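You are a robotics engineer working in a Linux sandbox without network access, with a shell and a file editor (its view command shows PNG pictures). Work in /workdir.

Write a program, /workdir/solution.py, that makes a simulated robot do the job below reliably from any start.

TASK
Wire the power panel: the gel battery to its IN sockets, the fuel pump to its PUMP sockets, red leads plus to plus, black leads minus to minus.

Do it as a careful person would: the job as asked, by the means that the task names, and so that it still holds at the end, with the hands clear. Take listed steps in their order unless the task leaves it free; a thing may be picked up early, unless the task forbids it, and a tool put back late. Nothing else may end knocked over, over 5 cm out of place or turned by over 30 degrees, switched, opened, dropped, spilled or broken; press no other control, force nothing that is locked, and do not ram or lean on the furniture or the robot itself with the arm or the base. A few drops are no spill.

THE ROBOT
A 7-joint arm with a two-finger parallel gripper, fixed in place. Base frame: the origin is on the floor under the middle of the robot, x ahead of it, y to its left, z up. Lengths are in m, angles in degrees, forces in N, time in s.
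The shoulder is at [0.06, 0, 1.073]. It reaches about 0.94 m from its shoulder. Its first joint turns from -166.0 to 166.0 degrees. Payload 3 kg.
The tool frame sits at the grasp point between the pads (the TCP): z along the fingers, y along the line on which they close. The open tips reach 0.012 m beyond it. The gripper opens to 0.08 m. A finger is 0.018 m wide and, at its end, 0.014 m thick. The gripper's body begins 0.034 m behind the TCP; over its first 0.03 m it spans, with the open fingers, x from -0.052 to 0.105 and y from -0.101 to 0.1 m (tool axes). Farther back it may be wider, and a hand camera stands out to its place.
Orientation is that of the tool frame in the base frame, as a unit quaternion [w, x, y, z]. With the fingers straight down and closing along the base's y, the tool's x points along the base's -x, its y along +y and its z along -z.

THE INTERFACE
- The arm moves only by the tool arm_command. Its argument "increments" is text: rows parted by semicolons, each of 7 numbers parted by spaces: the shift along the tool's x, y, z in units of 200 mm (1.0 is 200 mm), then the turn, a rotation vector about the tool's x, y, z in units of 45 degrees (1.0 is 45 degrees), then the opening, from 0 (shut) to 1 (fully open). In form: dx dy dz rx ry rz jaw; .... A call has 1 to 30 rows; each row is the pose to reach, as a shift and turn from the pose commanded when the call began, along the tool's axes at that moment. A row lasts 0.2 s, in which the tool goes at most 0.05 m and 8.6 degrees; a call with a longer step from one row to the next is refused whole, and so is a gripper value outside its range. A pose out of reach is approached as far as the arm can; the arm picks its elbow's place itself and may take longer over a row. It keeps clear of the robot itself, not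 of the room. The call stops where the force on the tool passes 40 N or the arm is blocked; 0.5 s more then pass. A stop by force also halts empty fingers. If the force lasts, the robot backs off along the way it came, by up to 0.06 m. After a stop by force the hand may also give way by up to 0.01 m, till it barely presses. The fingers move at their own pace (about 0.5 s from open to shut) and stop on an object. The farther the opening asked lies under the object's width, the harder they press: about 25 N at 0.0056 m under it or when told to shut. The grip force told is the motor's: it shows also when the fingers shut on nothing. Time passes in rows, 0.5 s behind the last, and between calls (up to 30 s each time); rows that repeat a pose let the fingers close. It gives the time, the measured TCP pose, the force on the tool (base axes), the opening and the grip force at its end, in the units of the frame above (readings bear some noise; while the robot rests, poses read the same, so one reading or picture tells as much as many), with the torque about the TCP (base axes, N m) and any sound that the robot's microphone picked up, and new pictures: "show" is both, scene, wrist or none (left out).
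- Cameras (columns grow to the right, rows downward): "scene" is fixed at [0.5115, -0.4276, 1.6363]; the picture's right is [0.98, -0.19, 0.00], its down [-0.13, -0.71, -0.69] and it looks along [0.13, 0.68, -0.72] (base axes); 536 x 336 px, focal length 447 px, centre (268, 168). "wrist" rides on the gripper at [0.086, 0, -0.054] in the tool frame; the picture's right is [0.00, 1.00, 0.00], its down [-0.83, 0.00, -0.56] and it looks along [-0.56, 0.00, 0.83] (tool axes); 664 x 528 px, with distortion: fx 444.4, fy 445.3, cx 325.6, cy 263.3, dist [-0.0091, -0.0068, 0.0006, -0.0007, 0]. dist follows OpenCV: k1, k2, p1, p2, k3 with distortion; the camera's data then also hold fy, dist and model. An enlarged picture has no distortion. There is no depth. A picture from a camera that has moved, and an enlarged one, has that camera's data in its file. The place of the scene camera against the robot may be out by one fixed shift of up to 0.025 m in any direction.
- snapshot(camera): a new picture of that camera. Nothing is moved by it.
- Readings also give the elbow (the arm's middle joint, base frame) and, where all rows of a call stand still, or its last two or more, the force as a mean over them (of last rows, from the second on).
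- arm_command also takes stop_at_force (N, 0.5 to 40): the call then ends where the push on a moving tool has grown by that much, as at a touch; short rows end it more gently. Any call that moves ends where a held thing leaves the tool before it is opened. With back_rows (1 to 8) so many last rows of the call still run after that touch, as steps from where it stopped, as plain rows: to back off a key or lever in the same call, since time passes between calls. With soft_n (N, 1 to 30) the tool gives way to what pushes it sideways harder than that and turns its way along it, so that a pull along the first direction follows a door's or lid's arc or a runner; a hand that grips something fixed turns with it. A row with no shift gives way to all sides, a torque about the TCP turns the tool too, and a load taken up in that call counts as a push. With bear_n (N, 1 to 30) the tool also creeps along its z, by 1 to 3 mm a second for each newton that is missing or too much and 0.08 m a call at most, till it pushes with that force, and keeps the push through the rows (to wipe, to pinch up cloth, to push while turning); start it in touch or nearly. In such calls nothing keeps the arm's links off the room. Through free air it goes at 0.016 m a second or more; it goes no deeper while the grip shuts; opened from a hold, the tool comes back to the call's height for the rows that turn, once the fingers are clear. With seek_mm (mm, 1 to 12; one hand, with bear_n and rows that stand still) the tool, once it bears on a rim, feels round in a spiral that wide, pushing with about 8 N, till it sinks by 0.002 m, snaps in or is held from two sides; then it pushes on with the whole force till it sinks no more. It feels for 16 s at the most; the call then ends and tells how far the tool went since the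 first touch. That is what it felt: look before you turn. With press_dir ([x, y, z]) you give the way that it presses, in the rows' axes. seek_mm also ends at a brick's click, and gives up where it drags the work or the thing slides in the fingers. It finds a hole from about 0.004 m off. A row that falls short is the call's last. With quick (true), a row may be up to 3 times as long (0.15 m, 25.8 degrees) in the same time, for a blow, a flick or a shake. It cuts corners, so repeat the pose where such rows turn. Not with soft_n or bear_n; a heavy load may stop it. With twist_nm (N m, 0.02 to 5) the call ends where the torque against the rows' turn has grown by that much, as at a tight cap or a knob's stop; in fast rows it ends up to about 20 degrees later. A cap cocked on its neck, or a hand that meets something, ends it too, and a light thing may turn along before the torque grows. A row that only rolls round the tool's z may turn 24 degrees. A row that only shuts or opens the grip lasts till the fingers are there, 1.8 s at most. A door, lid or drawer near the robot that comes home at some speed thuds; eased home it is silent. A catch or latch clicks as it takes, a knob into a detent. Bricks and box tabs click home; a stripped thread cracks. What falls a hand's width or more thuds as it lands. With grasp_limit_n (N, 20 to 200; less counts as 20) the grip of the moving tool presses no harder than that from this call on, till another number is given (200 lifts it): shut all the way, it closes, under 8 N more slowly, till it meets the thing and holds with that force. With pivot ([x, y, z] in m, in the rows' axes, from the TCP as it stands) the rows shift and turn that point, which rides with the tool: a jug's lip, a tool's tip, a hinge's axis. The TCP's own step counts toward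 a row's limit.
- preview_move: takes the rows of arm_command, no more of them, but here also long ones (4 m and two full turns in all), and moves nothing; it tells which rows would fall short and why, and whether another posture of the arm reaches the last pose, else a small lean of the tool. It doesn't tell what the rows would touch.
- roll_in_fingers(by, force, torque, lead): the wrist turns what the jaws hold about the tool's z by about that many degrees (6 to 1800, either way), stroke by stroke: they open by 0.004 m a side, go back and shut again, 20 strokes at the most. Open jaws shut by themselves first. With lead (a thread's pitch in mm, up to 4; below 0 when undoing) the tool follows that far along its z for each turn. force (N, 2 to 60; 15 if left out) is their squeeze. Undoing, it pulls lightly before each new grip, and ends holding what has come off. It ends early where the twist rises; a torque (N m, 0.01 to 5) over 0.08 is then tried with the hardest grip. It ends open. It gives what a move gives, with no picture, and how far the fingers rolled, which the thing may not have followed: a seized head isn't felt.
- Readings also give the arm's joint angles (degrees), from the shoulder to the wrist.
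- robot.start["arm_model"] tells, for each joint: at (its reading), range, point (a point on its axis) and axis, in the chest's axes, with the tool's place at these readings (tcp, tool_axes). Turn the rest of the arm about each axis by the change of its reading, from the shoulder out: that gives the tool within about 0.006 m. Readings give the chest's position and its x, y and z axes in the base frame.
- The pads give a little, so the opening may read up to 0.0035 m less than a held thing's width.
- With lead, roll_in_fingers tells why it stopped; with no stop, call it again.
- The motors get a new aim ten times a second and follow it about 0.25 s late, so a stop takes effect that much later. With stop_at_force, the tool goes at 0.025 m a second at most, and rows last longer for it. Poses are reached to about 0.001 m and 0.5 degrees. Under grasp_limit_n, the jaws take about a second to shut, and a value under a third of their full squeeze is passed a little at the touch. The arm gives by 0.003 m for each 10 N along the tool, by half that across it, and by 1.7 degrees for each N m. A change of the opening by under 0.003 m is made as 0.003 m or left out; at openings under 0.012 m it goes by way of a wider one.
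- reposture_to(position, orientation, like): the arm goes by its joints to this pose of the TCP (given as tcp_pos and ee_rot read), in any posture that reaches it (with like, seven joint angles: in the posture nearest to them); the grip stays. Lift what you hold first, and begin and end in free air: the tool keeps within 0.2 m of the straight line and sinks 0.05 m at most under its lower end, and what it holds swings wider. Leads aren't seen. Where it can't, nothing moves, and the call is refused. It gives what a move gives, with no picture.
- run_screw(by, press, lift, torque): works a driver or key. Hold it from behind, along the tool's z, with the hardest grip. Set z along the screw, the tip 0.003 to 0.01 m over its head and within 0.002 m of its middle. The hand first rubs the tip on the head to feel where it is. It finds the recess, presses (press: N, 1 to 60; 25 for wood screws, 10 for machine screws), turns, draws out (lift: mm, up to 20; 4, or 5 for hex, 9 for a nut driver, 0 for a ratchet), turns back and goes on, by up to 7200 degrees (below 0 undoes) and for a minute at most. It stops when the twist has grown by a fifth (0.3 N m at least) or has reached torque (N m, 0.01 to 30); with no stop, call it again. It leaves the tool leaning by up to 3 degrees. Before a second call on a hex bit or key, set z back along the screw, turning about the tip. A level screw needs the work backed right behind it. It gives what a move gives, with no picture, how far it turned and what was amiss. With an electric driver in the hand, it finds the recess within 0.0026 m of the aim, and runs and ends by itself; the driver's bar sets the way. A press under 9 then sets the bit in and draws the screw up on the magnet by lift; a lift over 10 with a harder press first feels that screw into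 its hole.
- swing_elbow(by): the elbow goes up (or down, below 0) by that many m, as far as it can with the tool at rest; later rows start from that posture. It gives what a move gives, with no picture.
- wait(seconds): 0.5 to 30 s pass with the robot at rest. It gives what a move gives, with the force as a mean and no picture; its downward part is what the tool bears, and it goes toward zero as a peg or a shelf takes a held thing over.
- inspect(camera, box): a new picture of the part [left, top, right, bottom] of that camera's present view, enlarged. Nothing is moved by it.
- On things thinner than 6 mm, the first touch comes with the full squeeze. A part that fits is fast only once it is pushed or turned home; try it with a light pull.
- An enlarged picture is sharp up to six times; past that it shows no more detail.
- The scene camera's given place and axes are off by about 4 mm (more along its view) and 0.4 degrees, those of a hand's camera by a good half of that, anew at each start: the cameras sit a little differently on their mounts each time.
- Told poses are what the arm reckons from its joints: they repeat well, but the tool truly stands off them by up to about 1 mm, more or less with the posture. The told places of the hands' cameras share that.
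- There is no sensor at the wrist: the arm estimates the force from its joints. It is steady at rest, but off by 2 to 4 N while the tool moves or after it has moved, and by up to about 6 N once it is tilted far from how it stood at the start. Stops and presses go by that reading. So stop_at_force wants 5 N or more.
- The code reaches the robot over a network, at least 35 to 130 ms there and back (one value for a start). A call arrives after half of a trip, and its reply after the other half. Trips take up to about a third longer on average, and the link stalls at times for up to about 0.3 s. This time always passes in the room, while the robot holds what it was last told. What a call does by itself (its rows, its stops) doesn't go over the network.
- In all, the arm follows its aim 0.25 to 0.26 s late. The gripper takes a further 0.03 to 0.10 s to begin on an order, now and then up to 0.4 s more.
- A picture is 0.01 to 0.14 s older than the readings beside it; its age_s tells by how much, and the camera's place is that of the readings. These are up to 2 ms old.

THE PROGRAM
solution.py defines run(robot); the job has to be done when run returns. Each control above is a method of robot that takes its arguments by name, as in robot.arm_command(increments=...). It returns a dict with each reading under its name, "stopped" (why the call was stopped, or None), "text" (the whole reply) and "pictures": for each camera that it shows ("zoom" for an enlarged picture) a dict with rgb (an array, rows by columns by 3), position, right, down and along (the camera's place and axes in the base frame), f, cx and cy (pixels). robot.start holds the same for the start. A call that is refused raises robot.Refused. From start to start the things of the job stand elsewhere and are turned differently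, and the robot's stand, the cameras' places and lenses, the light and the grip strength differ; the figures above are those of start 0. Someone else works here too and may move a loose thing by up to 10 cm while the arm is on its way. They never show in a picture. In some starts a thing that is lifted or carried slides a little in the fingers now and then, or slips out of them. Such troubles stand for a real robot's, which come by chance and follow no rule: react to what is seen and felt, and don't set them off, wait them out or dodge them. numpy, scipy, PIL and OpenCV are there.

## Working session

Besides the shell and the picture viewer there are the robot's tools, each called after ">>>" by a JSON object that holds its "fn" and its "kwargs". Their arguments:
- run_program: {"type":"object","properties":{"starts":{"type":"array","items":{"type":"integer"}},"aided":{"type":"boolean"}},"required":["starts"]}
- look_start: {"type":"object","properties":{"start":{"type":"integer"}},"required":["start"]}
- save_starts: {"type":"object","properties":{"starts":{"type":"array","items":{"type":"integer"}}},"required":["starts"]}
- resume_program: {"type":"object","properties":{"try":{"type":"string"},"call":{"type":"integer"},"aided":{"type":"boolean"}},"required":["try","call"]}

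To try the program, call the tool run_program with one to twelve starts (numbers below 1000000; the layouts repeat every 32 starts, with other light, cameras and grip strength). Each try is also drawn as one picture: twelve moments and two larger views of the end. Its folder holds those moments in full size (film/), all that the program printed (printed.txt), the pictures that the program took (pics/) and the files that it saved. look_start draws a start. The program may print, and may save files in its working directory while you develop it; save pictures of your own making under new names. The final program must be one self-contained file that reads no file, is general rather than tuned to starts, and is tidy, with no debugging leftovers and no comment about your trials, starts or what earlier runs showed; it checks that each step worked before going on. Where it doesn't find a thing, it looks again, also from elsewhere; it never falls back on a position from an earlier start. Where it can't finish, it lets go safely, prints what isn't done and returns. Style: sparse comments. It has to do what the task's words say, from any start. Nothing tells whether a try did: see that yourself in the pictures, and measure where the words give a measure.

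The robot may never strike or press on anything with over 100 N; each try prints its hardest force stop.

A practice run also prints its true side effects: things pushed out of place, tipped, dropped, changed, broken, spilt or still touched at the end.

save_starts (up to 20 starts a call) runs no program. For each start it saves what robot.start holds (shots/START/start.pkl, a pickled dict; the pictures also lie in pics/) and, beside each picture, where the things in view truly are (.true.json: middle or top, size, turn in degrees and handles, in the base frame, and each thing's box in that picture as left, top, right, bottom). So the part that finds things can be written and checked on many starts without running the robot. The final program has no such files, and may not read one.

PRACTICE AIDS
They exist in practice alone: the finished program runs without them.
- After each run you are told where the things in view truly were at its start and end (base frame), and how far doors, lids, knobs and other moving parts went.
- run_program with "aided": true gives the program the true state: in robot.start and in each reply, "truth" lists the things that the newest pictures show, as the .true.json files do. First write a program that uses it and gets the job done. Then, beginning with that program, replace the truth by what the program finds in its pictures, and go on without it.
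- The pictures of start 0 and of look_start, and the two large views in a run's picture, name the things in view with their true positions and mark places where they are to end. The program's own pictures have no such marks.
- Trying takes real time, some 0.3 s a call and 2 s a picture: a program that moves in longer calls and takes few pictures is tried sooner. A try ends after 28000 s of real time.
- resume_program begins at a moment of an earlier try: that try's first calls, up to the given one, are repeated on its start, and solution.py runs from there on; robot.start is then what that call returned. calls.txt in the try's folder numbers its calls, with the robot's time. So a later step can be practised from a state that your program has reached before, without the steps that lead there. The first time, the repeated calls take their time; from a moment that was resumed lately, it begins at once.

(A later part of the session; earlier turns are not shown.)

```bash
cd /workdir && cat src/n_job.py devrun.py
```

```text
OPEN_GAP, RELEASE_GAP = 0.08, 0.021
HOVER_HEIGHT, CARRY_HEIGHT, SLIDE_LIFT = 0.1, 0.086, 0.012
OFF_SOCKET = np.array([0, -0.025, 0.055])
GENTLY = {"step": 0.005, "stop_at_force": 12}
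SURVEYS = (((-0.23, 0.0, 0.235), -0.11, 0.26), ((-0.34, -0.12, 0.12, 0.34), -0.14, 0.22), ((-0.2, 0.0, 0.2), -0.08, 0.32))
MOST_MOVES = 60


def way_down(grip, shift):
    """The TCP's way to a grip: hovering, low beside it, just over it, at it."""
    pos, fingers = grip[[0, 1, 3]], hand_axes(grip[2])[:, 2]
    rise = fingers / fingers[2]
    return [pos + shift + (HOVER_HEIGHT - pos[2]) * rise, pos + shift + SLIDE_LIFT * rise, pos + SLIDE_LIFT * rise, pos]


class Job:
    def __init__(self, robot):
        self.robot, self.arm = robot, Arm(robot)
        self.sockets = grid(SOCKET_X, [0], [SOCKET_HEIGHT])
        self.snapped = np.zeros(8, bool)
        self.tried = []

    def find_boxes(self):
        """Set the frame roughly: from the scene camera, else from elsewhere with the arm out of the way."""
        arm = self.arm
        frame, _ = find_fixture(View(self.robot.start["pictures"]["scene"]))
        for heading in np.radians([0, 35, -35, 70, -70]):
            if frame is None:
                arm.move(turn_z(heading) @ [0.42, 0, 1.28], hand_axes(heading - np.pi / 2, 0), rest=1)
                views = View(self.robot.snapshot(camera="scene")["pictures"]["scene"]), arm.look()
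                frame, _ = max(map(find_fixture, views), key=lambda found: found[1])
        arm.frame = frame or arm.frame
        return frame is not None

    def find_sockets(self):
        arm = self.arm
        pictures, in_hand, frame = [], [], None
        for x, y in ((-0.15, -0.11), (0.15, -0.11), (0, -0.18), (-0.2, -0.16), (0.2, -0.16)):
            if frame is None:
                arm.move([x, y, 0.21], hand_axes(0, 0), OPEN_GAP, rest=1)
                pictures.append(arm.look().picture)
                in_hand.append(View(pictures[-1], Frame(arm.frame.world(arm.pos), arm.frame.axes @ arm.axes)))
            if frame is None and len(pictures) > 1:
                arm.camera_shift = camera_shift(in_hand, OPEN_GAP)
                frame = refine_fixture(arm.frame, [arm.view(picture) for picture in pictures])
        if frame is None:
            return False
        arm.frame = frame
        for pair in ([5, 7], [4, 6], [1, 3], [0, 2]):
            arm.move([self.sockets[pair, 0].mean(), -0.045, 0.075], hand_axes(), rest=1)
            view = arm.look()
            for p in pair:
                hole = find_hole(view, self.sockets[p])
                if hole is not None:
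                    self.sockets[p] = hole
        return True

    def seated_plugs(self, pictures, colour):
        """Scores and poses of the plugs that may be in sockets."""
        found = []
        for p in np.flatnonzero(np.repeat(COLOURS, 2) == colour):
            x = self.sockets[p, 0]
            score, pose = min(pictures, key=lambda picture: abs(picture.view.eye[0] - x)).plug_in(x, colour)
            if score > 0.3 or self.snapped[p]:
                found.append((score + 0.2 + 0.6 * self.snapped[p], np.array([x, pose[1] if score > 0.3 else SEATED_Y, 0, SOCKET_HEIGHT])))
        return found

    def survey(self):
        """The four leads as they lie now, or None."""
        arm, pictures, leads = self.arm, [], None
        for stations, y, height in SURVEYS:
            for x in stations if arm.pos[0] < 0 else stations[::-1]:
                arm.move([x, y, height], hand_axes(0, np.radians(-20)), OPEN_GAP, rest=1)
                pictures.append(BenchPicture(arm.look()))
            red, black = (find_leads(pictures, colour, self.seated_plugs(pictures[:3], colour)) for colour in ("red", "black"))
            if red and black:
                leads = [red[0], black[0], red[1], black[1]]
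                if min(lead.score for lead in leads) > 0.65:
                    break
        return leads

    def holds_plug(self):
        return 0.0095 < self.arm.reply["opening"] < 0.0135

    def holds_something(self):
        return self.arm.reply["opening"] > 0.001

    def grasp(self, grip, shift):
        """Come down from hovering and shut the fingers. False if they met something on the way."""
        arm, way = self.arm, way_down(grip, shift)
        arm.move(way[1] + 0.1 * (way[0] - way[1]), step=0.03)
        arm.through(way[1:], **GENTLY)
        self.note("down")
        if np.linalg.norm(arm.pos - way[-1]) > 0.004:
            return False
        arm.move(gap=0)
        self.note("shut")
        return True

    def let_go(self, grip, shift):
        self.arm.move(gap=grip[4])
        way = way_down(grip, shift)
        self.arm.through(np.array(way[2::-1]) + self.arm.pos - way[-1])

    def lift(self, shift):
        low = self.arm.pos + SLIDE_LIFT * UP
        return self.arm.through([low, low + shift, [*(low + shift)[:2], CARRY_HEIGHT]], **GENTLY)

    def lay(self, grip, shift):
        """Carry the held plug over to a grip and let it go there. False if it was held back on the way."""
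        arm, pos = self.arm, grip[[0, 1, 3]]
        if not arm.move([*(pos + shift)[:2], arm.pos[2]], hand_axes(grip[2]), **GENTLY):
            return False
        low = pos + SLIDE_LIFT * UP
        arm.through([low + shift, low, pos + 0.001 * UP], **GENTLY)
        self.note("laid")
        self.let_go(grip, shift)
        return True

    def lay_down_here(self):
        """Lower whatever is still held, open the fingers and rise."""
        arm = self.arm
        if self.holds_something():
            arm.move([arm.pos[0], min(arm.pos[1], LAY_Y), arm.pos[2]], **GENTLY)
            arm.move([*arm.pos[:2], GRIP_HEIGHT + 0.001], **GENTLY)
        arm.move(gap=RELEASE_GAP)
        arm.move([*arm.pos[:2], HOVER_HEIGHT], step=0.03)

    def bring_to_socket(self, p, above_axis):
        """Carry the held plug, whose axis lies `above_axis` under the TCP, to just before its socket."""
        ready = self.sockets[p] + [0, -PLUG_TIP - GRIP_BACK - 0.006, above_axis]
        before = ready - [0, 0.012, 0]
        return (self.arm.through([[*before[:2], CARRY_HEIGHT], (before + ready) / 2 + 0.004 * UP], hand_axes(), **GENTLY)
                and self.arm.move(ready, hand_axes(), step=0.005, rest=1))

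    def press_home(self, p):
        """Push the held plug in until it snaps and let it go; else draw it out again. True if it snapped."""
        arm, start = self.arm, self.arm.pos
        self.note("ready")
        self.peek("ready")
        for options in ({"rest": 2, "bear_n": 25, "seek_mm": 4}, {"rest": 7, "bear_n": 30}):
            arm.move(press_dir=list(arm.axes[1]), **options)
            self.note("press")
            self.snapped[p] = "snap" in str(arm.reply.get("heard"))
            if self.snapped[p] or not self.holds_plug():
                break
        if self.snapped[p]:
            arm.move(gap=RELEASE_GAP)
            arm.move(arm.pos + OFF_SOCKET, step=0.03)
        else:
            self.peek("failed")
            arm.through([[start[0], LAY_Y + 0.008, start[2]], [start[0], LAY_Y, CARRY_HEIGHT]], step=0.008)
        return self.snapped[p]

    def grip_in_socket(self, plug):
        arm = self.arm
        pos = plug_points(plug, [[0, -GRIP_BACK, GRIP_HEIGHT - PLUG_HALF_WIDTH]])[0]
        arm.move(pos + OFF_SOCKET, hand_axes(), RELEASE_GAP)
        if arm.move(pos, **GENTLY):
            arm.move(gap=0)
            self.note("in socket")
            if self.holds_plug():
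                return True
        arm.move(gap=RELEASE_GAP)
        arm.move(pos + OFF_SOCKET, step=0.03)
        return False

    def reseat(self, plug):
        """Push home a plug that sticks loosely in its socket."""
        if self.grip_in_socket(plug) and not self.press_home(socket_of(plug)):
            self.lay_down_here()

    def unplug(self, plug, goal, points):
        """Draw a plug out of its socket and lay it down at a spot."""
        arm = self.arm
        if self.grip_in_socket(plug):
            self.snapped[socket_of(plug)] = False
            arm.move([arm.pos[0], LAY_Y + 0.008, arm.pos[2]], step=0.004)
            self.note("drawn")
            there = body_grips(goal)
            if not (arm.move([arm.pos[0], LAY_Y, CARRY_HEIGHT], **GENTLY) and self.lay(there, way_in(there, goal, points))):
                self.lay_down_here()

    def earlier_tries(self, p, plug):
        """The grips and goals that were tried before on a plug at this same place."""
        return [attempt for kind, place, attempt in self.tried if kind == p % 4 and np.linalg.norm(place - plug[:2]) < 0.012]

    def move_plug(self, planner, p, goal):
        """Move a plug to a spot or into its socket, as far as that goes without force."""
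        arm, plug = self.arm, planner.plugs[p]
        others = np.delete(planner.points, p // 2, 0).reshape(-1, 4)
        if is_in(plug):
            self.unplug(plug, goal, others)
            return
        first_try, choice = not self.earlier_tries(p, plug), planner.best_grip(p, is_in(goal))
        self.tried.append((p % 4, plug[:2], (choice, goal)))
        grip = planner.grips[p, choice].copy()
        shift = way_in(grip, plug, planner.points.reshape(-1, 4))
        arm.move(way_down(grip, shift)[0], hand_axes(grip[2]), grip[4], rest=1)
        score, seen = BenchPicture(arm.look()).fit(poses_around(plug, 0.001), COLOURS[p // 2], False)
        self.note("hover", choice, shift[:2] * 1000, f"{score:.2f}", (seen - plug)[:3] * [1000, 1000, 57])
        if score > 0.3:
            grip[:2] += 0.6 * (seen - plug)[:2]
        elif first_try:
            return
        on_body = grip[3] > CORD_GRIP_HEIGHT
        if not (self.grasp(grip, shift) and (self.holds_plug() if on_body else self.holds_something())):
            self.let_go(grip, shift)
            return
        self.peek("grip")
        above_axis = arm.pos[2] - PLUG_HALF_WIDTH
        free = self.lift(shift)
        if free and is_in(goal):
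            free = self.bring_to_socket(p, above_axis)
            if free and self.press_home(p):
                return
            goal = planner.spare_spot(p)
        if free and self.holds_something():
            there = laying_grip(grip, plug, goal)
            if self.lay(there, way_in(there, goal, others)):
                return
        if not (self.holds_something() and self.lay(grip, shift)):
            self.lay_down_here()

    def run(self):
        """Do the job. Returns what kept it from being done, or None."""
        if not (self.find_boxes() and self.find_sockets()):
            return "the battery, panel and pump weren't found"
        for _ in range(MOST_MOVES):
            leads = self.survey()
            self.seen(leads)
            if leads is None:
                return "the four leads weren't all found"
            plugs = np.concatenate([lead.plugs for lead in leads])
            sockets = {p: socket_of(plugs[p]) for p in np.flatnonzero(is_in(plugs))}
            self.snapped &= np.isin(np.arange(8), [socket for p, socket in sockets.items() if plugs[p, 1] > SEATED_Y - 0.003])
            astray = [p for p, socket in sockets.items() if socket != p]
            unsure = [p for p, socket in sockets.items() if not self.snapped[socket]]
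            if astray:
                plug = plugs[astray[0]]
                self.unplug(plug, np.array([plug[0], LAY_Y, 0, PLUG_HALF_WIDTH]), np.zeros((0, 4)))
            elif unsure:
                self.reseat(plugs[unsure[0]])
            elif self.snapped.all():
                return None
            else:
                planner = Planner(leads, [self.earlier_tries(p, plugs[p]) for p in range(8)])
                plan = planner.plan()
                self.planned(plan, planner)
                if not plan:
                    return "no way was found to move the leads"
                self.move_plug(planner, *plan[0])
        return "the plugs couldn't be got in"


import pickle,re,os
np.set_printoptions(precision=1,suppress=True,linewidth=200)
MOST_MOVES=24
class DevJob(Job):
    def __init__(self,robot):
        super().__init__(robot); self.k=0; self.log=open('log.txt','w'); self.D={'pics':[]}; self.calls=0; self.truth=None; self.odd=[]
        for name in ('snapshot','inspect','arm_command'):
            def wrapd(f,name=name):
                def g(**kw):
                    r=f(**kw); self.calls+=1
                    for n,pic in r['pictures'].items():
                        self.D['pics'].append(dict(pic=pic,truth=r.get('truth'),call=self.calls,pos=self.arm.pos,axes=self.arm.axes,opening=self.arm.reply['opening'],tag=''))
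                    if name=='arm_command' and r['stopped'] and not kw.get('seek_mm'):
                        self.say('  STOP',self.calls,self.arm.frame.local(r['tcp_pos'])*1000,np.array(r['contact_force'])@self.arm.frame.axes,f'o{r["opening"]*1000:.1f}',r['stopped'][:110]); self.odd.append(f'{self.k-1}stop')
                    if name=='arm_command' and 'heard' in r['text'] and not kw.get('bear_n'): self.say('  HEARD',self.calls,re.findall('heard.*',r['text']))
                    if kw.get('seek_mm') and self.k<4: self.say('  KEYS',r.get('heard'))
                    return r
                return g
            setattr(robot,name,wrapd(getattr(robot,name)))
    def say(self,*a): print(*a,file=self.log,flush=True)
    def note(self,n,*a):
        r=self.arm.reply
        self.say(f'  {n} c{self.calls} t{r["time"]:.0f}',self.arm.pos*1000,'F',self.arm.force.round(0),f'o{r["opening"]*1000:.1f}',*a,*re.findall('heard: .*',r['text']),re.sub(r'stopped in row \d+: ','',r['stopped'] or '')[:28])
    def peek(self,tag):
        if tag=='failed': self.odd.append(f'{self.k-1}nosnap')
        self.arm.zoom([242,370,408,502]); self.D['pics'][-1]['tag']=tag
    def flush(self):
        self.D.update(frame=(self.arm.frame.origin,self.arm.frame.axes),shift=self.arm.camera_shift,sockets=self.sockets,filled=self.snapped.copy())
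        pickle.dump(self.D,open(f'step{self.k:02d}.pkl','wb')); self.D={'pics':[]}; self.k+=1
    def seen(self,leads):
        if self.k==0: self.say('sockets',((self.sockets-grid(SOCKET_X.ravel(),[0],[SOCKET_HEIGHT]))[:,[0,2]]*1000).ravel())
        self.D['leads']=leads and [dict(plugs=l.plugs,cord=l.cord,score=l.score) for l in leads]
        if leads:
            o=overpasses(leads)[0]
            self.say(f'STEP {self.k} c{self.calls}',' | '.join(' '.join(f'in{q[1]*1000:.0f}' if q[3]>0.01 else f'{q[0]*1000:.0f},{q[1]*1000:.0f},{np.degrees(q[2]):.0f}' for q in l.plugs)+f' ({l.score:.2f})' for l in leads),{f'{i}/{j}':int(o[i,j]) for i,j in np.argwhere(o)})
        else: self.say(f'STEP {self.k} c{self.calls} NOT FOUND')
        self.flush()
    def planned(self,plan,planner):
        if self.k==1: self.odd.append(f'plan{len(plan)}')
        self.say(' plan',' '.join(f"{'rb'[p//2%2]}{p//2}{'LR'[p%2]}"+('!' if q[3]>0.01 else f"@{q[0]*100:.0f}") for p,q in plan),f'cost {planner.cost:.1f}')
def run(robot):
    job=DevJob(robot); why='crash'
    try: why=job.run()
    finally: job.flush(); print(why,job.snapped.astype(int),'moves',job.k-2,*job.odd)
```

```bash
cd /workdir && cat src/f_lead.py src/h_held.py src/d_ring.py
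```

```text
CORD_LENGTH, CORD_WAVE = 0.264, -0.67
PAIRS = list(itertools.combinations(range(4), 2))


def is_in(plugs):
    return plugs[..., 3] == SOCKET_HEIGHT


def socket_of(plug):
    return np.abs(SOCKET_X - plug[0]).argmin()


def cord_shapes(ends, count=32):
    """For each (left, right) pair of plugs, the cord that is bent least from its wavy U at rest."""
    tails = plug_axis(ends, [PLUG_TAIL])[:, :, 0]
    s, orders = (np.arange(count) + 0.5) / count, np.arange(1, 7)
    modes = np.sin(np.pi * np.outer(orders, s)) / orders[:, None]
    rest = ends[:, :1, 2] - np.pi / 2 + (np.pi + ends[:, 1:, 2] - ends[:, :1, 2]) * s + CORD_WAVE * np.sin(4 * np.pi * s)
    bend = np.zeros((len(ends), len(orders)))
    for _ in range(14):
        heading = rest + bend @ modes
        steps = np.stack([np.cos(heading), np.sin(heading)], 1) * CORD_LENGTH / count
        miss = tails[:, 1, :2] - tails[:, 0, :2] - steps.sum(-1)
        slope = np.stack([-steps[:, 1], steps[:, 0]], 1) @ modes.T
        pull = np.linalg.solve(slope @ slope.swapaxes(1, 2) + 1e-7 * np.eye(2), miss[..., None] + slope @ bend[..., None])
        bend += np.clip((slope.swapaxes(1, 2) @ pull)[..., 0] - bend, -0.5, 0.5)
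    s = np.linspace(0, 1, count + 1)
    flat = np.pad(steps.cumsum(-1), ((0, 0), (0, 0), (1, 0))) + tails[:, 0, :2, None] + miss[..., None] * s
    return np.concatenate([flat.swapaxes(1, 2), cord_heights(ends, s)[..., None]], -1)


def cord_heights(ends, s):
    """Height along cords: they stand out stiffly from a plug that is in its socket, and else lie on the bench."""
    lifts = [is_in(ends[..., end, None, :]) * np.interp(run, [0, 0.25, 0.62, 0.76], [0.045, 0.034, 0.021, 0])
             for end, run in enumerate((s, 1 - s))]
    return 0.003 + np.hypot(*lifts)


def resample(curve, count):
    run = np.r_[0, np.linalg.norm(np.diff(curve, axis=0), axis=1).cumsum()]
    return np.stack([np.interp(np.linspace(0, run[-1], count), run, values) for values in curve.T], -1), run[-1]


def sideways(curve):
    normal = np.cross(np.gradient(curve, axis=0), UP)
    return normal / (np.linalg.norm(normal, axis=1, keepdims=True) + 1e-9)


def cheapest_way(picture, colour, ends):
    """A first guess at a cord of any shape: the way from plug to plug that keeps best to cord-like pixels."""
    cost = 1.03 - picture.cord_map(colour)[::2, ::2]
    index = np.arange(cost.size).reshape(cost.shape)
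    steps = [(0, 1), (1, 0), (1, 1), (1, -1)]
    source = np.tile(index[1:-1, 1:-1].ravel(), len(steps))
    target = np.concatenate([np.roll(index, np.negative(step), (0, 1))[1:-1, 1:-1].ravel() for step in steps])
    weight = (cost.flat[source] + cost.flat[target]) * np.repeat(np.hypot(*np.transpose(steps)), len(source) // len(steps))
    pixels = np.clip(picture.view.pixels(plug_axis(ends, [PLUG_TAIL])[:, 0]) / 2, 1, np.array(cost.shape[::-1]) - 2)
    first, last = index[tuple(np.round(pixels).astype(int).T[::-1])]
    _, previous = dijkstra(sparse.csr_matrix((weight, (source, target)), (cost.size,) * 2), False, last, True)
    way = [first]
    while previous[way[-1]] >= 0:
        way.append(previous[way[-1]])
    way = resample(2.0 * np.transpose(np.unravel_index(way, cost.shape)[::-1]), 49)[0]
    way[1:-1] = ndimage.gaussian_filter1d(way, 1.0, axis=0, mode="nearest")[1:-1]
    return picture.view.on_plane(way, 2, cord_heights(ends, np.linspace(0, 1, len(way))))


def trace_cord(picture, colour, cord):
    """How well a cord near the guessed one shows in the picture, and its course."""
    for cell, reach, stiffness in ((0.0012, 34, 1.0), (0.0007, 14, 1.0), (0.0004, 10, 2.0)):
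        normal, offsets = sideways(cord), np.arange(-reach, reach + 1) * cell
        points = cord[:, None] + offsets[:, None] * normal[:, None]
        gain = picture.cord_score(points, normal[:, None], colour)
        swerve = stiffness * ((offsets[:, None] - offsets) / 0.0055) ** 2
        total, links = -swerve[reach] * 100, []
        for row in gain[1:]:
            links.append((total - swerve).argmax(1))
            total = (total - swerve).max(1) + row
        way = [reach]
        for link in links[::-1]:
            way.append(link[way[-1]])
        rows = np.arange(len(cord))
        cord, shown = points[rows, way[::-1]], gain[rows, way[::-1]]
        cord[1:-1] = ndimage.gaussian_filter1d(cord, 0.7, axis=0, mode="nearest")[1:-1]
        cord, length = resample(cord, len(cord))
    return float(shown.mean() - 4 * max(abs(length - CORD_LENGTH) - 0.012, 0)), cord


class Lead:
    """A lead as seen: its plugs from left to right, and the cord between them."""

    def __init__(self, colour, plugs, pictures):
        self.colour = colour
        self.plugs = np.array(sorted(plugs, key=lambda plug: socket_of(plug) % 2 - 0.5 if is_in(plug) else plug[0]))
        self.seated = is_in(self.plugs)
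        guess = cord_shapes(self.plugs[None], 48)[0]
        self.picture = max(pictures, key=lambda picture: picture.view.sees(guess, 10).mean()
                           - np.linalg.norm(picture.view.eye[:2] - guess[:, :2].mean(0)))
        self.score, self.cord = trace_cord(self.picture, colour, guess)
        if self.score < 0.8:
            score, cord = trace_cord(self.picture, colour, cheapest_way(self.picture, colour, self.plugs))
            if score - 0.1 > self.score:
                self.score, self.cord = score - 0.1, cord

    def unbroken(self, point, reach):
        """Whether a red lead shows without a gap near a point, so that no black one passes over it there."""
        line = resample(self.strand()[1:-1], 600)[0]
        lines = line + np.linspace(-0.005, 0.005, 11)[:, None, None] * sideways(line)
        red = (self.picture.view.sample(lines) @ [1, -0.5, -0.5]).max(0)[np.linalg.norm(line - point, axis=1) < reach]
        return red.min() > 0.7 * np.percentile(red, 70)

    def strand(self):
        """The lead from pin to pin, drawn on from each plug along the way to the boxes."""
        fronts = plug_axis(self.plugs, [PLUG_FRONT])[:, 0]
        return np.vstack([fronts[0] + [0, 1, 0], fronts[0], self.cord, fronts[1], fronts[1] + [0, 1, 0]])


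def find_leads(pictures, colour, seated):
    """The two leads of a colour, the left one first, or None. `seated`: scores and poses of plugs in sockets."""
    plugs = list(seated)
    sighted = [(score - 0.3 * np.linalg.norm(picture.view.eye[:2] - pose[:2]) - 0.3 * (pose[1] > -0.02), pose)
               for picture in pictures for score, pose in picture.plugs(colour)]
    for score, pose in sorted(sighted, key=lambda item: -item[0]):
        if len(plugs) < 7 + len(seated) // 2 and all(apart(pose, plug) > 0.0115 for _, plug in plugs[len(seated):]):
            plugs.append((score, pose))
    leads, scores = {}, {}
    for i, j in itertools.combinations(range(len(plugs)), 2):
        ends = np.array([plugs[i][1], plugs[j][1]])
        if np.linalg.norm(np.diff(plug_axis(ends, [PLUG_TAIL]), axis=0)) < CORD_LENGTH + 0.005:
            lead = Lead(colour, ends, pictures)
            unlikely = lead.seated.all() and socket_of(ends[0]) // 2 != socket_of(ends[1]) // 2
            if lead.score > 0.4:
                leads[i, j], scores[i, j] = lead, lead.score + plugs[i][0] + plugs[j][0] - unlikely
    choices = [(scores[a] + scores[b], a, b) for a, b in itertools.combinations(leads, 2) if len(set(a + b)) == 4]
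    if not choices:
        return None
    return sorted((leads[pair] for pair in max(choices)[1:]),
                  key=lambda lead: lead.plugs[:, 0].mean() + 10 * lead.plugs[lead.seated, 0].sum())


def crossings(first, second):
    """Where two leads cross: the steps along the first and along the second, and whether the first is on top."""
    a, b = first.strand(), second.strand()
    da, db, offset = np.diff(a, axis=0)[:, None], np.diff(b, axis=0)[None], b[None, :-1] - a[:-1, None]
    turn = np.cross(da, db)[..., 2] + 1e-15
    ta, tb = np.cross(offset, db)[..., 2] / turn, np.cross(offset, da)[..., 2] / turn
    for m, n in np.argwhere((ta >= 0) & (ta < 1) & (tb >= 0) & (tb < 1)):
        on_a, on_b = a[m] + ta[m, n] * da[m, 0], b[n] + tb[m, n] * db[0, n]
        reach = 0.008 + 0.6 * abs(on_a[2] - on_b[2])
        if m in (0, len(a) - 2) or n in (0, len(b) - 2):
            on_top = m in (0, len(a) - 2)
        elif first.colour == second.colour:
            on_top = on_a[2] > on_b[2]
        else:
            on_top = first.unbroken(on_a, reach) if first.colour == "red" else not second.unbroken(on_b, reach)
        yield m + ta[m, n], n + tb[m, n], on_top


def end_marks(crossed, fronts):
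    """Whole numbers for the four plugs of two leads that tell how these are tangled (a Fox colouring).

    A cord keeps its number until it passes under another, whose number is the mean of its old and new one.
    """
    unders = [[crossing[k] for crossing in crossed if crossing[2] == k] for k in (0, 1)]
    size = len(crossed) + 2

    def piece(k, step):
        return k * (len(unders[0]) + 1) + sum(under < step for under in unders[k])

    rules = np.zeros((len(crossed), size))
    for rule, crossing in zip(rules, crossed):
        k = int(crossing[2])
        np.add.at(rule, [piece(k, crossing[k]), piece(k, crossing[k]) + 1, piece(1 - k, crossing[1 - k])], [1, 1, -2])
    marks = np.array([0] + [round((-1) ** k * np.linalg.det(np.delete(rules, [0, k], 1))) for k in range(1, size)])
    order = np.argsort(fronts)
    steps = np.diff(marks[[0, len(unders[0]), len(unders[0]) + 1, -1]][order][:3])
    u, v = steps // max(np.gcd(*steps), 1)
    return np.array([0, u, u + v, v])[np.argsort(order)]


def twist(marks, i, j):
    """0 for two leads that are clear of each other, 1 if they cross once, more if they are hooked together."""
    return np.ptp(np.concatenate([marks[..., 2 * i:2 * i + 2, j], marks[..., 2 * j:2 * j + 2, i]], -1), axis=-1) - 1


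def carry_over(marks, p, passed):
    """Bring marks up to date after plug p was carried over the plugs that are flagged in `passed`."""
    own = marks[..., p // 2]
    marks[..., p // 2] = np.where(passed, 2 * np.repeat(marks[..., p, :], 2, -1) - own, own)


class Tangle:
    """How the leads are tangled: each plug's mark against each other lead, and 1 or -1 as a lead lies on or under another.

    A hook hardly shows where cords touch without a clean crossing; there, one that is known from `before` counts.
    """

    def __init__(self, leads, before=None, moved=None):
        self.fronts = np.concatenate([plug_axis(lead.plugs, [PLUG_FRONT])[:, 0, 0] for lead in leads])
        self.marks, self.layers = np.zeros((8, 4), int), np.zeros((4, 4), int)
        known, swapped = before.after(moved, self.fronts) if before else (self.marks, np.ones((8, 8), bool))
        for i, j in PAIRS:
            plugs, against = [2 * i, 2 * i + 1, 2 * j, 2 * j + 1], [j, j, i, i]
            crossed = list(crossings(leads[i], leads[j]))
            self.marks[plugs, against] = end_marks(crossed, self.fronts[plugs])
            touching = np.sum(cdist(*(resample(leads[k].cord[:, :2], 264)[0] for k in (i, j))).min(1) < 0.0055)
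            doubtful = touching > 16 * len(crossed) and twist(known, i, j) > twist(self.marks, i, j)
            if (doubtful or touching and COLOURS[i] == COLOURS[j]) and not swapped[np.ix_(plugs, plugs)].any():
                self.marks[plugs, against] = known[plugs, against]
            if twist(self.marks, i, j) == 1:
                self.layers[i, j] = 1 if self.marks[2 * i, j] == self.marks[2 * i + 1, j] else -1
            elif twist(self.marks, i, j) == 0 and crossed:
                self.layers[i, j] = 1 if crossed[0][2] else -1
        self.layers -= self.layers.T

    def after(self, moved, fronts):
        """The marks after one plug was moved, and which other plugs have changed places besides."""
        swapped = (self.fronts[:, None] < self.fronts) != (fronts[:, None] < fronts)
        marks = self.marks.copy()
        if moved is not None:
            carry_over(marks, moved, swapped[moved])
            others = np.arange(8) != moved ^ 1
            swapped[moved, others] = swapped[others, moved] = False
        return marks, swapped


def edge_maps(rgb, angles):
    """How sharply a picture changes across lines of each direction."""
    log = blur(np.log(rgb + 8), 1.5)
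    gx, gy = cv2.Sobel(log, cv2.CV_32F, 1, 0), cv2.Sobel(log, cv2.CV_32F, 0, 1)
    maps = []
    for cos, sin in zip(np.cos(angles), np.sin(angles)):
        step = np.maximum(np.linalg.norm(gx * cos + gy * sin, axis=-1) - np.linalg.norm(gy * cos - gx * sin, axis=-1), 0)
        strength = step / (step + 0.25)
        maps.append(blur(strength, 1.2) - blur(strength, 5))
    return np.array(maps)


def held_plug(view, tcp):
    """Tip and pitch of the plug in the fingers, from the edges of its rear face, its cone and its front."""
    maps = edge_maps(view.rgb, np.radians(np.arange(0, 180, 20)))
    arc, run = np.radians(np.linspace(-20, 200, 23)), np.linspace(-0.003, 0.003, 23)[:, None]
    ring, ups, rights = np.c_[np.cos(arc), 0 * arc, np.sin(arc)], UP + 0 * run, RIGHT + 0 * run
    normals = np.array([ring, ups, rights, -rights, ring, ups])
    edges = normals * np.array([0.0043, 0.0048, 0.0048, 0.0048, 0.0027, PLUG_HALF_WIDTH])[:, None, None]
    edges += [0 * ring, run * RIGHT, run * UP, run * UP, 0 * ring - [0, 0.01, 0], run * RIGHT + [0, 0.025, 0]]
    slants = np.round(np.degrees(np.arctan2(normals[..., 2], -normals[..., 0])) / 20).astype(int) % len(maps)
    level = np.array([0, PLUG_REAR + GRIP_BACK, PLUG_HALF_WIDTH - GRIP_HEIGHT])

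    def scores(poses, parts):
        turns = Rotation.from_rotvec(poses[:, 3:] * RIGHT).as_matrix()
        points = tcp + level + poses[:, None, None, :3] + np.einsum("nij,pkj->npki", turns, edges[:parts])
        columns, rows = np.moveaxis(np.clip(np.round(view.pixels(points)).astype(int), 0, np.array(maps.shape[:0:-1]) - 1), -1, 0)
        strength = maps[slants[:parts], rows, columns].mean(-1)
        strength[:, 5:] = np.where(rows[:, -1:, 11] - rows[:, 1:2, 11] > 0.36 * (rows[:, 1:2, 11] - rows[:, 2:3, 11]), strength[:, 5:], 0.1)
        # A plug that lay nose down was gripped with its rear end higher.
        unlikely = 8 * np.maximum(-0.026 * poses[:, 3] - poses[:, 2] - 0.002, 0)
        return np.average(strength, 1, [3, 1, 0.5, 0.5, 1.5, 1][:parts]) - unlikely

    poses = grid(np.arange(-10, 11) * 0.0002, np.arange(-3, 2) * 0.0025, np.arange(-20, 56) * 0.0002, [0])
    faces = poses[np.argsort(-scores(poses, 4))[:8]]
    poses = (faces[:, None] + grid([0], [0], np.arange(-1, 2) * 0.00015, np.radians(np.arange(-24, 13, 0.25)))).reshape(-1, 4)
    pose = poses[scores(poses, 6).argmax()]
    sight = tcp + level + pose[:3] - view.eye
    rear = view.eye + sight * (1 - pose[1] / sight[1])
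    return rear + (PLUG_TIP - PLUG_REAR) * np.array([0, np.cos(pose[3]), np.sin(pose[3])]), pose[3]

def peak(scores):
    """Place of the highest score, to a fraction of a cell."""
    index = np.array(np.unravel_index(scores.argmax(), scores.shape))
    place = index.astype(float)
    for axis, step in enumerate(np.eye(scores.ndim, dtype=int)):
        if 0 < index[axis] < scores.shape[axis] - 1:
            before, middle, after = (scores[tuple(index + k * step)] for k in (-1, 0, 1))
            place[axis] += 0.5 * (before - after) / min(before - 2 * middle + after, -1e-9)
    return place


def find_ring(view, image, guess, reach, bands, cell):
    """Middle of the pattern of (inner radius, outer radius, value) bands near `guess` on the front face."""
    half = round(1.25 * bands[-1][1] / cell)
    span = half + round(reach / cell)
    radius = np.hypot(*np.ogrid[-half:half + 1, -half:half + 1]) * cell
    template = sum(value * ((radius >= inner) & (radius < outer)) for inner, outer, value in bands)
    steps = np.arange(-span, span + 1) * cell
    patch = view.sample(guess + grid(steps, [0], steps).reshape(len(steps), len(steps), 3), image)
    scores = cv2.matchTemplate(patch, blur(template.astype(np.float32), 1.5), cv2.TM_CCOEFF_NORMED)
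    dx, dz = (peak(scores) - (span - half)) * cell
    centre = guess + [dx, 0, dz]
    return centre if scores.max() > 0.68 and view.sees(centre, 25) else None


def refine_fixture(frame, views):
    """Fixture frame fitted to the red rings, or None if too few of them show."""
    seen = []
    for view in views:
        red = redness(view.rgb)
        for x in PLUS_X.values():
            ring = np.array([x, 0, SOCKET_HEIGHT])
            centre = find_ring(view, red, ring, 0.035, [(0.0045, 0.009, 1)], 0.0003) if view.sees(ring) else None
            if centre is not None:
                seen.append((view, ring, view.pixels(centre)))
    if len({ring[0] for _, ring, _ in seen}) < 4:
        return None

    def errors(q):
        return np.concatenate([view.pixels(q[:3] + turn_z(q[3]) @ ring) - pixel for view, ring, pixel in seen])

    fit = least_squares(errors, np.zeros(4), loss="soft_l1", x_scale=0.01)
    return Frame(frame.world(fit.x[:3]), frame.axes @ turn_z(fit.x[3])) if np.median(np.abs(fit.fun)) < 2 else None


def find_hole(view, guess):
    return find_ring(view, view.rgb.mean(-1), guess, 0.004, [(0, 0.0023, -0.8), (0.0025, 0.0032, 1)], 0.0001)


def camera_shift(views, gap):
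    """Error of the hand camera's told place, from the edges between the white fingers and their pads.

    The views are given in the tool frame.
    """
    slope = sum(cv2.Sobel(blur(np.log(view.rgb.mean(-1) + 20), 1.0), cv2.CV_32F, 1, 0) for view in views)
    edge = np.r_[grid([0.009], [gap / 2 + 0.0094], np.linspace(-0.004, 0.007, 16)),
                 grid(np.linspace(-0.003, 0.007, 16), [gap / 2 + 0.008], [-0.0062])]
    points, side = np.r_[edge, edge * [1, -1, 1]], np.repeat([1, -1], len(edge))
    view = views[0]

    def contrast(shifts, image):
        return (view.sample(points - (shifts @ view.axes)[..., None, :], image) * side).mean(-1)

    across, along = np.arange(-14, 15) * 0.0005, np.arange(-28, 29) * 0.0005
    shifts = grid(across, across, along)
    best = shifts[contrast(shifts, blur(slope, 1.5)).argmax()]
    for step in (0.0002, 0.00004):
        shifts = best + grid(*[np.arange(-6, 7) * step] * 3)
        best = shifts[contrast(shifts, slope).argmax()]
    return best
```

```bash
cd /workdir && cat src/g_plan.py
```

```text
HAND_TILT = np.radians(21)
GRIP_BACK, FINGER, FINGER_DROP = 0.0145, 0.014, 0.0144
GRIP_HEIGHT, HIGH_GRIP_HEIGHT, CORD_GRIP_HEIGHT = 0.0165, 0.0195, 0.014
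LAY_Y, BENCH_EDGE_Y = -0.062, -0.19
MOVE_COST = 0.7
HAND_POINTS = np.vstack([
    grid([-0.03, -0.01, 0.01, 0.03], np.linspace(-0.103, 0.103, 21), [-0.034, -0.06, -0.09]),
    grid([-0.052], [-0.03, 0, 0.03], [-0.042, -0.078]),
    grid([0.065, 0.085, 0.105], np.linspace(-0.024, 0.024, 5), [-0.048, -0.09]),
    grid([-0.009, 0.009], [-0.027, -0.013, 0.013, 0.027], [0.012, -0.01]),
])


def hand_axes(yaw=0.0, tilt=HAND_TILT):
    """Tool axes in the fixture frame: fingers down and leant forward by `tilt`, camera behind them."""
    s, c = np.sin(tilt), np.cos(tilt)
    return turn_z(yaw) @ np.array([[0, -1, 0], [-c, 0, s], [-s, 0, -c]])


def hand_hits(grip):
    """Whether the hand at a grip (x, y, yaw, height, gap) would hit the boxes, and a plug in each socket."""
    x, y, z = (grip[[0, 1, 3]] + HAND_POINTS @ hand_axes(grip[2]).T).T
    boxes = (np.abs(x) < 0.308) & (y > -0.003) & (z < 0.112) | (np.abs(x) < 0.328) & (y > -0.011) & (z < 0.011)
    plugs = (np.abs(x - SOCKET_X[:, None]) < 0.012) & (y > -0.031) & (y < 0) & (np.abs(z - SOCKET_HEIGHT) < 0.008)
    return boxes.any(), plugs.any(1)


def body_grips(plugs, skew=0.0, height=GRIP_HEIGHT):
    """Grips on the bodies of plugs, with the hand turned against them by `skew`."""
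    x, y, _ = np.moveaxis(plug_axis(plugs, [-GRIP_BACK])[..., 0, :], -1, 0)
    gap = 2 * PLUG_HALF_WIDTH / np.cos(skew) + 0.018 * np.abs(np.tan(skew)) + 0.01
    return np.stack(np.broadcast_arrays(x, y, plugs[..., 2] + skew, height, gap), -1)


def grip_choices(lead, end):
    """Grips on a plug's body or on the cord behind it, their costs, and which are firm enough to plug it in."""
    skews, heights = grid(np.radians([0, -8, 8, -16, 16, -24, 24]), [GRIP_HEIGHT, HIGH_GRIP_HEIGHT]).T
    grips, costs = list(body_grips(lead.plugs[end], skews, heights)), list(2 * skews ** 2 + 0.3 * (heights > GRIP_HEIGHT))
    cord = resample(lead.cord[::1 - 2 * end], 33)[0]
    for k, skew in itertools.product((1, 2, 4, 6), (0, -0.5, 0.5)):
        dx, dy, _ = cord[k - 1] - cord[k + 1]
        grips.append([*cord[k, :2], np.arctan2(-dx, dy) + skew, CORD_GRIP_HEIGHT, 0.018 + 0.012 * abs(skew)])
        costs.append(2 + 0.2 * k + abs(skew) + 4 * (cord[k, 1] < BENCH_EDGE_Y) + 4 * (cord[k, 2] > 0.005))
    grips, costs = np.array(grips), np.array(costs)
    backward = np.abs(wrap(grips[:, 2])) > np.radians(95)
    grips[:, 2] = wrap(grips[:, 2] + np.pi * backward)
    return grips, costs, (grips[:, 3] == GRIP_HEIGHT) & ~backward


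def laying_grip(grip, plug, spot):
    """Where a grip has to go to bring its plug to a spot, or as near to that as the hand can."""
    if grip[3] > CORD_GRIP_HEIGHT and abs(wrap(grip[2] - plug[2])) < 0.5:
        return body_grips(spot, 0.0, grip[3])
    yaw = np.clip(grip[2] + wrap(spot[2] - plug[2]), -1.4, 1.4)
    grip = np.r_[spot[:2] + turn_z(yaw - grip[2])[:2, :2] @ (grip[:2] - plug[:2]), yaw, grip[3:]]
    while hand_hits(grip)[0] or hand_hits(grip)[1].any():
        grip[1] -= 0.005
    return grip


def lead_points(ends, cords):
    """Points along whole leads, as (x, y, height, radius)."""
    bodies = plug_axis(ends, [0.018, 0.009, 0.001, -0.008, -0.017, -0.026])
    points = np.concatenate([bodies[:, 0], cords, bodies[:, 1, ::-1]], 1)
    radii = np.array([0.002, 0.002, 0.006, 0.006, 0.006, 0.004])
    radii = np.r_[radii, np.full(cords.shape[1], 0.002), radii[::-1]]
    return np.concatenate([points, radii[:, None] + 0 * points[..., :1]], -1)


def offsets_from(poses, points):
    dx, dy, yaw = points[..., 0] - poses[..., :1], points[..., 1] - poses[..., 1:2], poses[..., 2:3]
    return dx * np.cos(yaw) + dy * np.sin(yaw), dy * np.cos(yaw) - dx * np.sin(yaw)


def snag_risk(grips, points, margin):
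    """Cost of what lies or hangs where the fingers come down."""
    across, along = offsets_from(grips, points)
    height, radius = points[..., 2], points[..., 3]
    along = along + (height - GRIP_HEIGHT) * np.tan(HAND_TILT)
    depth = radius + np.minimum(grips[..., 4:] / 2 + FINGER - np.abs(across), 0.011 - np.abs(along))
    raised = ramp(height, 0.008, 0.016)
    weight = np.where(radius > 0.003, 12, 2.2 + 1.8 * raised) * ramp(height + radius + FINGER_DROP - grips[..., 3:4], -0.001, 0.004)
    return (weight * (0.25 * ramp(depth, -margin - 0.008 * raised, 0) ** 2 + 0.75 * ramp(depth, -0.002, 0.005))).max(-1)


def hook_risk(plugs, points):
    """Cost of raised cords above a plug's pin and body."""
    across, along = offsets_from(plugs, points)
    depth = np.minimum(0.008 - np.abs(across), 0.021 - np.abs(along))
    return (0.8 * ramp(points[..., 2], 0.008, 0.016) * ramp(depth, -0.012, -0.002)).max(-1)


def way_in(grip, plug, points):
    """Where beside a grip to come down and go up, so that no raised cord gets between the fingers or onto the pin."""
    raised = np.vstack([points[points[:, 2] > 0.012], [9, 9, 0, 0]])
    shifts = grid(np.arange(-4, 5) * 0.012, np.arange(-4, 1) * 0.012, [0]) @ turn_z(grip[2]).T
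    grips, plugs = grip + np.pad(shifts, ((0, 0), (0, 2))), plug[:3] + shifts
    costs = snag_risk(grips, raised, 0.004) + 3 * hook_risk(plugs, raised) + 15 * np.linalg.norm(shifts, axis=1)
    return shifts[np.argmin(costs + [50 * hand_hits(other)[0] for other in grips])]


def footprints(points, reach):
    """One row for each set of points: the cells of the bench that they cover, widened by `reach` cells."""
    cells = np.clip(np.round(points[..., :2] / 0.007).astype(int) + 100, 1, 198) @ [200, 1]
    cells = (cells[..., None] + grid(*[np.arange(-reach, reach + 1)] * 2) @ [200, 1]).reshape(len(points), -1)
    return sparse.csr_matrix((np.ones(cells.size), cells.ravel(), np.arange(len(cells) + 1) * cells.shape[1]), (len(cells), 200 ** 2))


def all_twists(marks):
    return np.stack([twist(marks, i, j) for i, j in PAIRS], -1)


def best_of_kinds(costs, kinds, count):
    """The cheapest entries, thinned so that no kind crowds out the others."""
    order = np.lexsort((costs, kinds))
    rank = np.arange(len(order)) - np.searchsorted(kinds[order], kinds[order])
    return order[np.argsort(costs[order] + 2 * np.log1p(rank))[:count]]


class Planner:
    """Beam search for an order of moves that lifts no lead from under another and leaves none hooked together.

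    A move puts one plug in its socket or lays it down on one of a row of spots; it is taken out of its
    socket again only to unhook its lead. Each plug's places are numbered: where it is now, the spots, its
    socket. A state holds the eight places. `tried` lists for each plug the grips and goals that were
    tried on it where it lies now.
    """

    def __init__(self, leads, tangle, tried):
        spots = grid(np.arange(-0.38, 0.37, 0.02), [LAY_Y], [0], [PLUG_HALF_WIDTH])
        self.plugs = plugs = np.concatenate([lead.plugs for lead in leads])
        self.places = np.array([[plug, *spots, [x, SEATED_Y, 0, SOCKET_HEIGHT]] for plug, x in zip(plugs, SOCKET_X)])
        self.home = len(spots) + 1
        self.start = np.where(is_in(plugs), self.home, 0)[None]
        self.marks, self.layers = tangle.marks[None].astype(np.int16), tangle.layers[None].astype(np.int8)
        self.points = lead_points(plugs.reshape(4, 2, 4), np.array([resample(lead.cord, 33)[0] for lead in leads]))
        self.fronts = plug_axis(self.places, [PLUG_FRONT])[..., 0, 0]
        self.grips, self.grip_costs, self.firm = map(np.array, zip(*(grip_choices(leads[p // 2], p % 2) for p in range(8))))
        hits = [[hand_hits(grip) for grip in grips] for grips in self.grips]
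        self.grip_costs += [[50 * boxes for boxes, _ in row] for row in hits]
        self.blocked = 12.0 * np.array([[seated for _, seated in row] for row in hits])
        size = self.home + 1
        self.repeats = np.zeros((8, size))
        for p in range(8):
            for choice, goal in tried[p]:
                self.grip_costs[p, choice] += 0.5
                self.repeats[p] += 0.5 * (np.linalg.norm(self.places[p] - goal, axis=1) < 0.025)
        self.number = np.zeros((4, size, size), int)
        self.strain = np.full((4, 2, size, size), np.inf)
        self.spot_risk = np.zeros((4, size, size, 8, size), np.float32)
        self.grip_risk = np.zeros((4, size, size) + self.grip_costs.shape, np.float32)
        halves = [points[:, part] for points in map(self.tabulate, range(4), leads) for part in (np.s_[:24], np.s_[-24:])]
        narrow, wide = ([footprints(half, reach) for half in halves] for reach in (0, 1))
        self.touch = {(p, q): (narrow[p] @ wide[q].T).toarray() > 0 for p, q in itertools.permutations(range(8), 2)}
        self.to_go = np.array([self.cost_alone(i) for i in range(4)])

    def tabulate(self, i, lead):
        """For each way in which a lead may lie: the cost of getting it so, how it hinders each plug, and its points."""
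        a, b = grid(*[np.arange(self.home + 1)] * 2).T
        ends = np.stack([self.places[2 * i, a], self.places[2 * i + 1, b]], 1)
        span = np.diff(plug_axis(ends, [-0.015])[:, :, 0, :2], axis=1)[:, 0]
        gap, length = span[:, 0], np.linalg.norm(span, axis=1)
        now = (a == self.start[0, 2 * i]) & (b == self.start[0, 2 * i + 1])
        keep = (gap > 0.03) & (length < 0.225) | now
        a, b, ends, gap, length, now = (values[keep] for values in (a, b, ends, gap, length, now))
        self.number[i, a, b] = np.arange(len(a))
        for end, (own, other) in enumerate(((a, b), (b, a))):
            limit = np.where(other == self.home, 0.16, 0.148)
            self.strain[i, end, a, b] = (np.maximum(length - limit, 0) / 0.025) ** 2 + (np.maximum(0.08 - gap, 0) / 0.028) ** 2
            # A loose plug turns outward as the cord is stretched, and inward as it is squeezed.
            swing = 7 * (gap - np.where(own == 0, gap[now], 0.115)) * (own != self.home)
            ends[:, end, 2] += (1 - 2 * end) * np.clip(swing, -0.5, 0.7)
        cords = cord_shapes(ends)
        cords[now] = resample(lead.cord, cords.shape[1])[0]
        points = lead_points(ends, cords)
        spots = self.places[0, 1:-1, None]
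        on_spots = (snag_risk(body_grips(spots), points, 0.016) + hook_risk(spots, points)).T
        for p in range(8):
            others = points
            if p // 2 == i:
                own, others = ((a, points[:, 19:]), (b, points[:, :-19]))[p % 2]
                self.spot_risk[i, a, b, p, own] = snag_risk(body_grips(ends[:, p % 2]), others, 0.008) * (own != self.home)
            else:
                self.spot_risk[i, a, b, p, 1:-1] = on_spots
            self.grip_risk[i, a, b, p] = (snag_risk(self.grips[p, :, None], others, 0.006) + hook_risk(self.places[p, 0], others)).T
        return points

    def cost_alone(self, i):
        """Cost of plugging in one lead from each way in which it may lie, if there were no others."""
        a, b = np.indices(self.strain.shape[2:])
        cost = np.full(a.shape, 99.0)
        for _ in range(12):
            cost[-1, -1] = 0
            for end, own in enumerate((a, b)):
                p = 2 * i + end
                grips, spot = self.grip_costs[p] + self.grip_risk[i, :, :, p], self.spot_risk[i, a, b, p, own]
                after = cost + self.strain[i, end]
                lay = np.where(own == 0, grips.min(-1), spot) + np.delete(after, [0, -1], end).min(end, keepdims=True)
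                plug_in = np.where(own == 0, (grips + 99 * ~self.firm[p]).min(-1), spot) + after.take([-1], end)
                cost = np.minimum(cost, np.where(own == self.home, 99, MOVE_COST + np.minimum(lay, plug_in)))
        return cost

    def grip_table(self, states, p):
        """Cost of each grip on a plug that hasn't been moved yet."""
        return (self.grip_costs[p] + (states == self.home) @ self.blocked[p].T
                + sum(self.grip_risk[i, states[:, 2 * i], states[:, 2 * i + 1], p] for i in range(4)))

    def hindrance(self, states, p, firm=False):
        cost = sum(self.spot_risk[i, states[:, 2 * i], states[:, 2 * i + 1], p, states[:, p]] for i in range(4))
        unmoved = states[:, p] == 0
        cost[unmoved] = (self.grip_table(states[unmoved], p) + 99 * firm * ~self.firm[p]).min(1)
        return cost

    def contact(self, states, p, j):
        """Whether the half of a lead that ends in plug p touches each half of lead j."""
        own, other = (self.number[i, states[:, 2 * i], states[:, 2 * i + 1]] for i in (p // 2, j))
        return np.stack([self.touch[p, q][own, other] for q in (2 * j, 2 * j + 1)], 1)

    def burden(self, states, layers, p):
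        """Cost of lifting a plug while other leads lie on its own: its cord may scoop up their loose plugs."""
        cost = np.zeros(len(states))
        for j in set(range(4)) - {p // 2}:
            under, same_side = np.flatnonzero(layers[:, p // 2, j] < 0), p // 4 == j // 2
            scooping = np.where(states[under, 2 * j:2 * j + 2] == self.home, 1.5 if same_side else 8, 6)
            near, far = self.contact(states[under], p, j), self.contact(states[under], p ^ 1, j)
            cost[under] += np.maximum(near * scooping, far * (0.5 if same_side else 3)).max(1)
        return cost

    def moves(self, states, marks, layers, p):
        """Where one plug can go from each state: the parent's number, the new state, marks and layers, and the cost."""
        i, end = divmod(p, 2)
        strain = self.strain[i, 0].T[states[:, p + 1]] if end == 0 else self.strain[i, 1][states[:, p - 1]]
        twists = {j: twist(marks, i, j) for j in range(4) if j != i}
        seated = states[:, p] == self.home
        hooked = np.any([twists[j] > (i // 2 == j // 2) for j in twists], 0)
        allowed = np.isfinite(strain) & (hooked | ~seated)[:, None]
        allowed[:, 0] = allowed[seated, -1] = False
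        parent, place = np.nonzero(allowed)
        plugged = place == self.home
        cost = (MOVE_COST + 4 * seated + self.burden(states, layers, p))[parent] + strain[parent, place]
        cost += np.where(plugged, self.hindrance(states, p, True)[parent], self.hindrance(states, p)[parent])
        fronts, after = self.fronts[np.arange(8), states][parent], self.fronts[p, place]
        new, marks, layers, way = states[parent], marks[parent], layers[parent], np.abs(after - fronts[:, p])
        cost += self.repeats[p, place] * (new[:, p] == 0)
        new[:, p] = place
        cost += way + 0.7 * self.hindrance(new, p)
        carry_over(marks, p, (fronts < fronts[:, p, None]) != (fronts < after[:, None]))
        for j in twists:
            before, left = twists[j][parent], twist(marks, i, j)
            stays_under = (layers[:, i, j] < 0) & self.contact(states, p ^ 1, j).any(1)[parent]
            under = np.where(left == 1, marks[:, 2 * i, j] != marks[:, 2 * i + 1, j], stays_under)
            layers[:, i, j] = (1 - 2 * under) * (left < 2)
            layers[:, j, i] = -layers[:, i, j]
            # Hooked leads drag each other along, and a cord follows its plug over another one only if it goes well past it.
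            cost += (before > 1) * (left >= before) * (2 + 15 * way)
            narrow = 1 - ramp(np.abs(after[:, None] - fronts[:, 2 * j:2 * j + 2]).min(1), 0.02, 0.07)
            cost += 2 * narrow * (left != before) * ((i // 2 != j // 2) | (before > 1))
            if i // 2 != j // 2:
                cost += 2 * plugged * (left > 0) + self.contact(new, p, j).any(1) * (0.5 + 3 * plugged)
        return parent, new, marks, layers, cost

    def estimate(self, states, twists):
        """Cost still to come, apart from hindrances; in a finished state, the cost of what is left tangled."""
        total = sum(self.to_go[i, states[:, 2 * i], states[:, 2 * i + 1]] for i in range(4))
        done = (states == self.home).reshape(-1, 4, 2).all(-1)
        for (i, j), turns in zip(PAIRS, twists.T):
            if i // 2 == j // 2:
                total += 3 * np.maximum(turns - 1, 0)
            else:
                total += np.maximum(3 * turns, 7 * turns - 4) + 30 * turns * (done[:, i] & done[:, j])
        return total

    def outlook(self, states, layers):
        """A guess at what the hindrances to the loose plugs will cost."""
        return sum(0.8 * np.minimum(self.hindrance(states, p, True) + self.burden(states, layers, p), 4)
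                   * (states[:, p] != self.home) for p in range(8))

    def plan(self, width=1500):
        """The cheapest moves found, each as a plug's number and its new pose."""
        states, marks, layers = self.start, self.marks, self.layers
        costs, routes = np.zeros(1), np.zeros((1, 0, 2), int)
        self.cost, best_route, nearest = np.inf, [], np.inf
        mix = np.random.default_rng(0).integers(1, 2 ** 40, 30)
        while len(states) and routes.shape[1] < 32:
            options = [self.moves(states, marks, layers, p) for p in range(8)]
            moved = np.concatenate([np.full(len(option[0]), p) for p, option in enumerate(options)])
            parent, states, marks, layers, extra = map(np.concatenate, zip(*options))
            twists = all_twists(marks)
            costs, to_come = costs[parent] + extra + 0.5 * (twists > 1).any(1), self.estimate(states, twists)
            totals = costs + to_come
            kinds = np.c_[(states == self.home).reshape(-1, 4, 2).sum(-1), twists[:, 1:5], twists[:, [0, 5]] > 1] @ mix[:10]
            order = np.flatnonzero(totals < self.cost)
            order = order[best_of_kinds(totals[order], kinds[order], 8 * width)]
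            keys = np.c_[states[order], twists[order], layers[order].reshape(-1, 16)] @ mix
            order = order[np.unique(keys, return_index=True)[1]]
            outlook = totals[order] + self.outlook(states[order], layers[order])
            order = order[best_of_kinds(outlook, kinds[order], width)]
            states, marks, layers, costs, to_come = (values[order] for values in (states, marks, layers, costs, to_come))
            step = np.c_[moved[order], states[np.arange(len(order)), moved[order]]]
            routes = np.concatenate([routes[parent[order]], step[:, None]], 1)
            finished = np.where((states == self.home).all(1), costs + to_come, np.inf)
            promise = to_come + 0.2 * costs
            if finished.min(initial=np.inf) < self.cost:
                self.cost, best_route = finished.min(), routes[finished.argmin()]
            elif self.cost == np.inf and promise.min(initial=np.inf) < nearest:
                nearest, best_route = promise.min(), routes[promise.argmin()]
        return [(p, self.places[p, place]) for p, place in best_route]

    def best_grip(self, p, firm):
        return int(np.argmin(self.grip_table(self.start, p)[0] + 99 * firm * ~self.firm[p]))

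    def spare_spot(self, p):
        """The best spot for a plug that has to be laid down."""
        _, states, marks, _, costs = self.moves(self.start, self.marks, self.layers, p)
        costs = costs + self.estimate(states, all_twists(marks)) + 999 * (states[:, p] == self.home)
        return self.places[p, states[costs.argmin(), p]]
```

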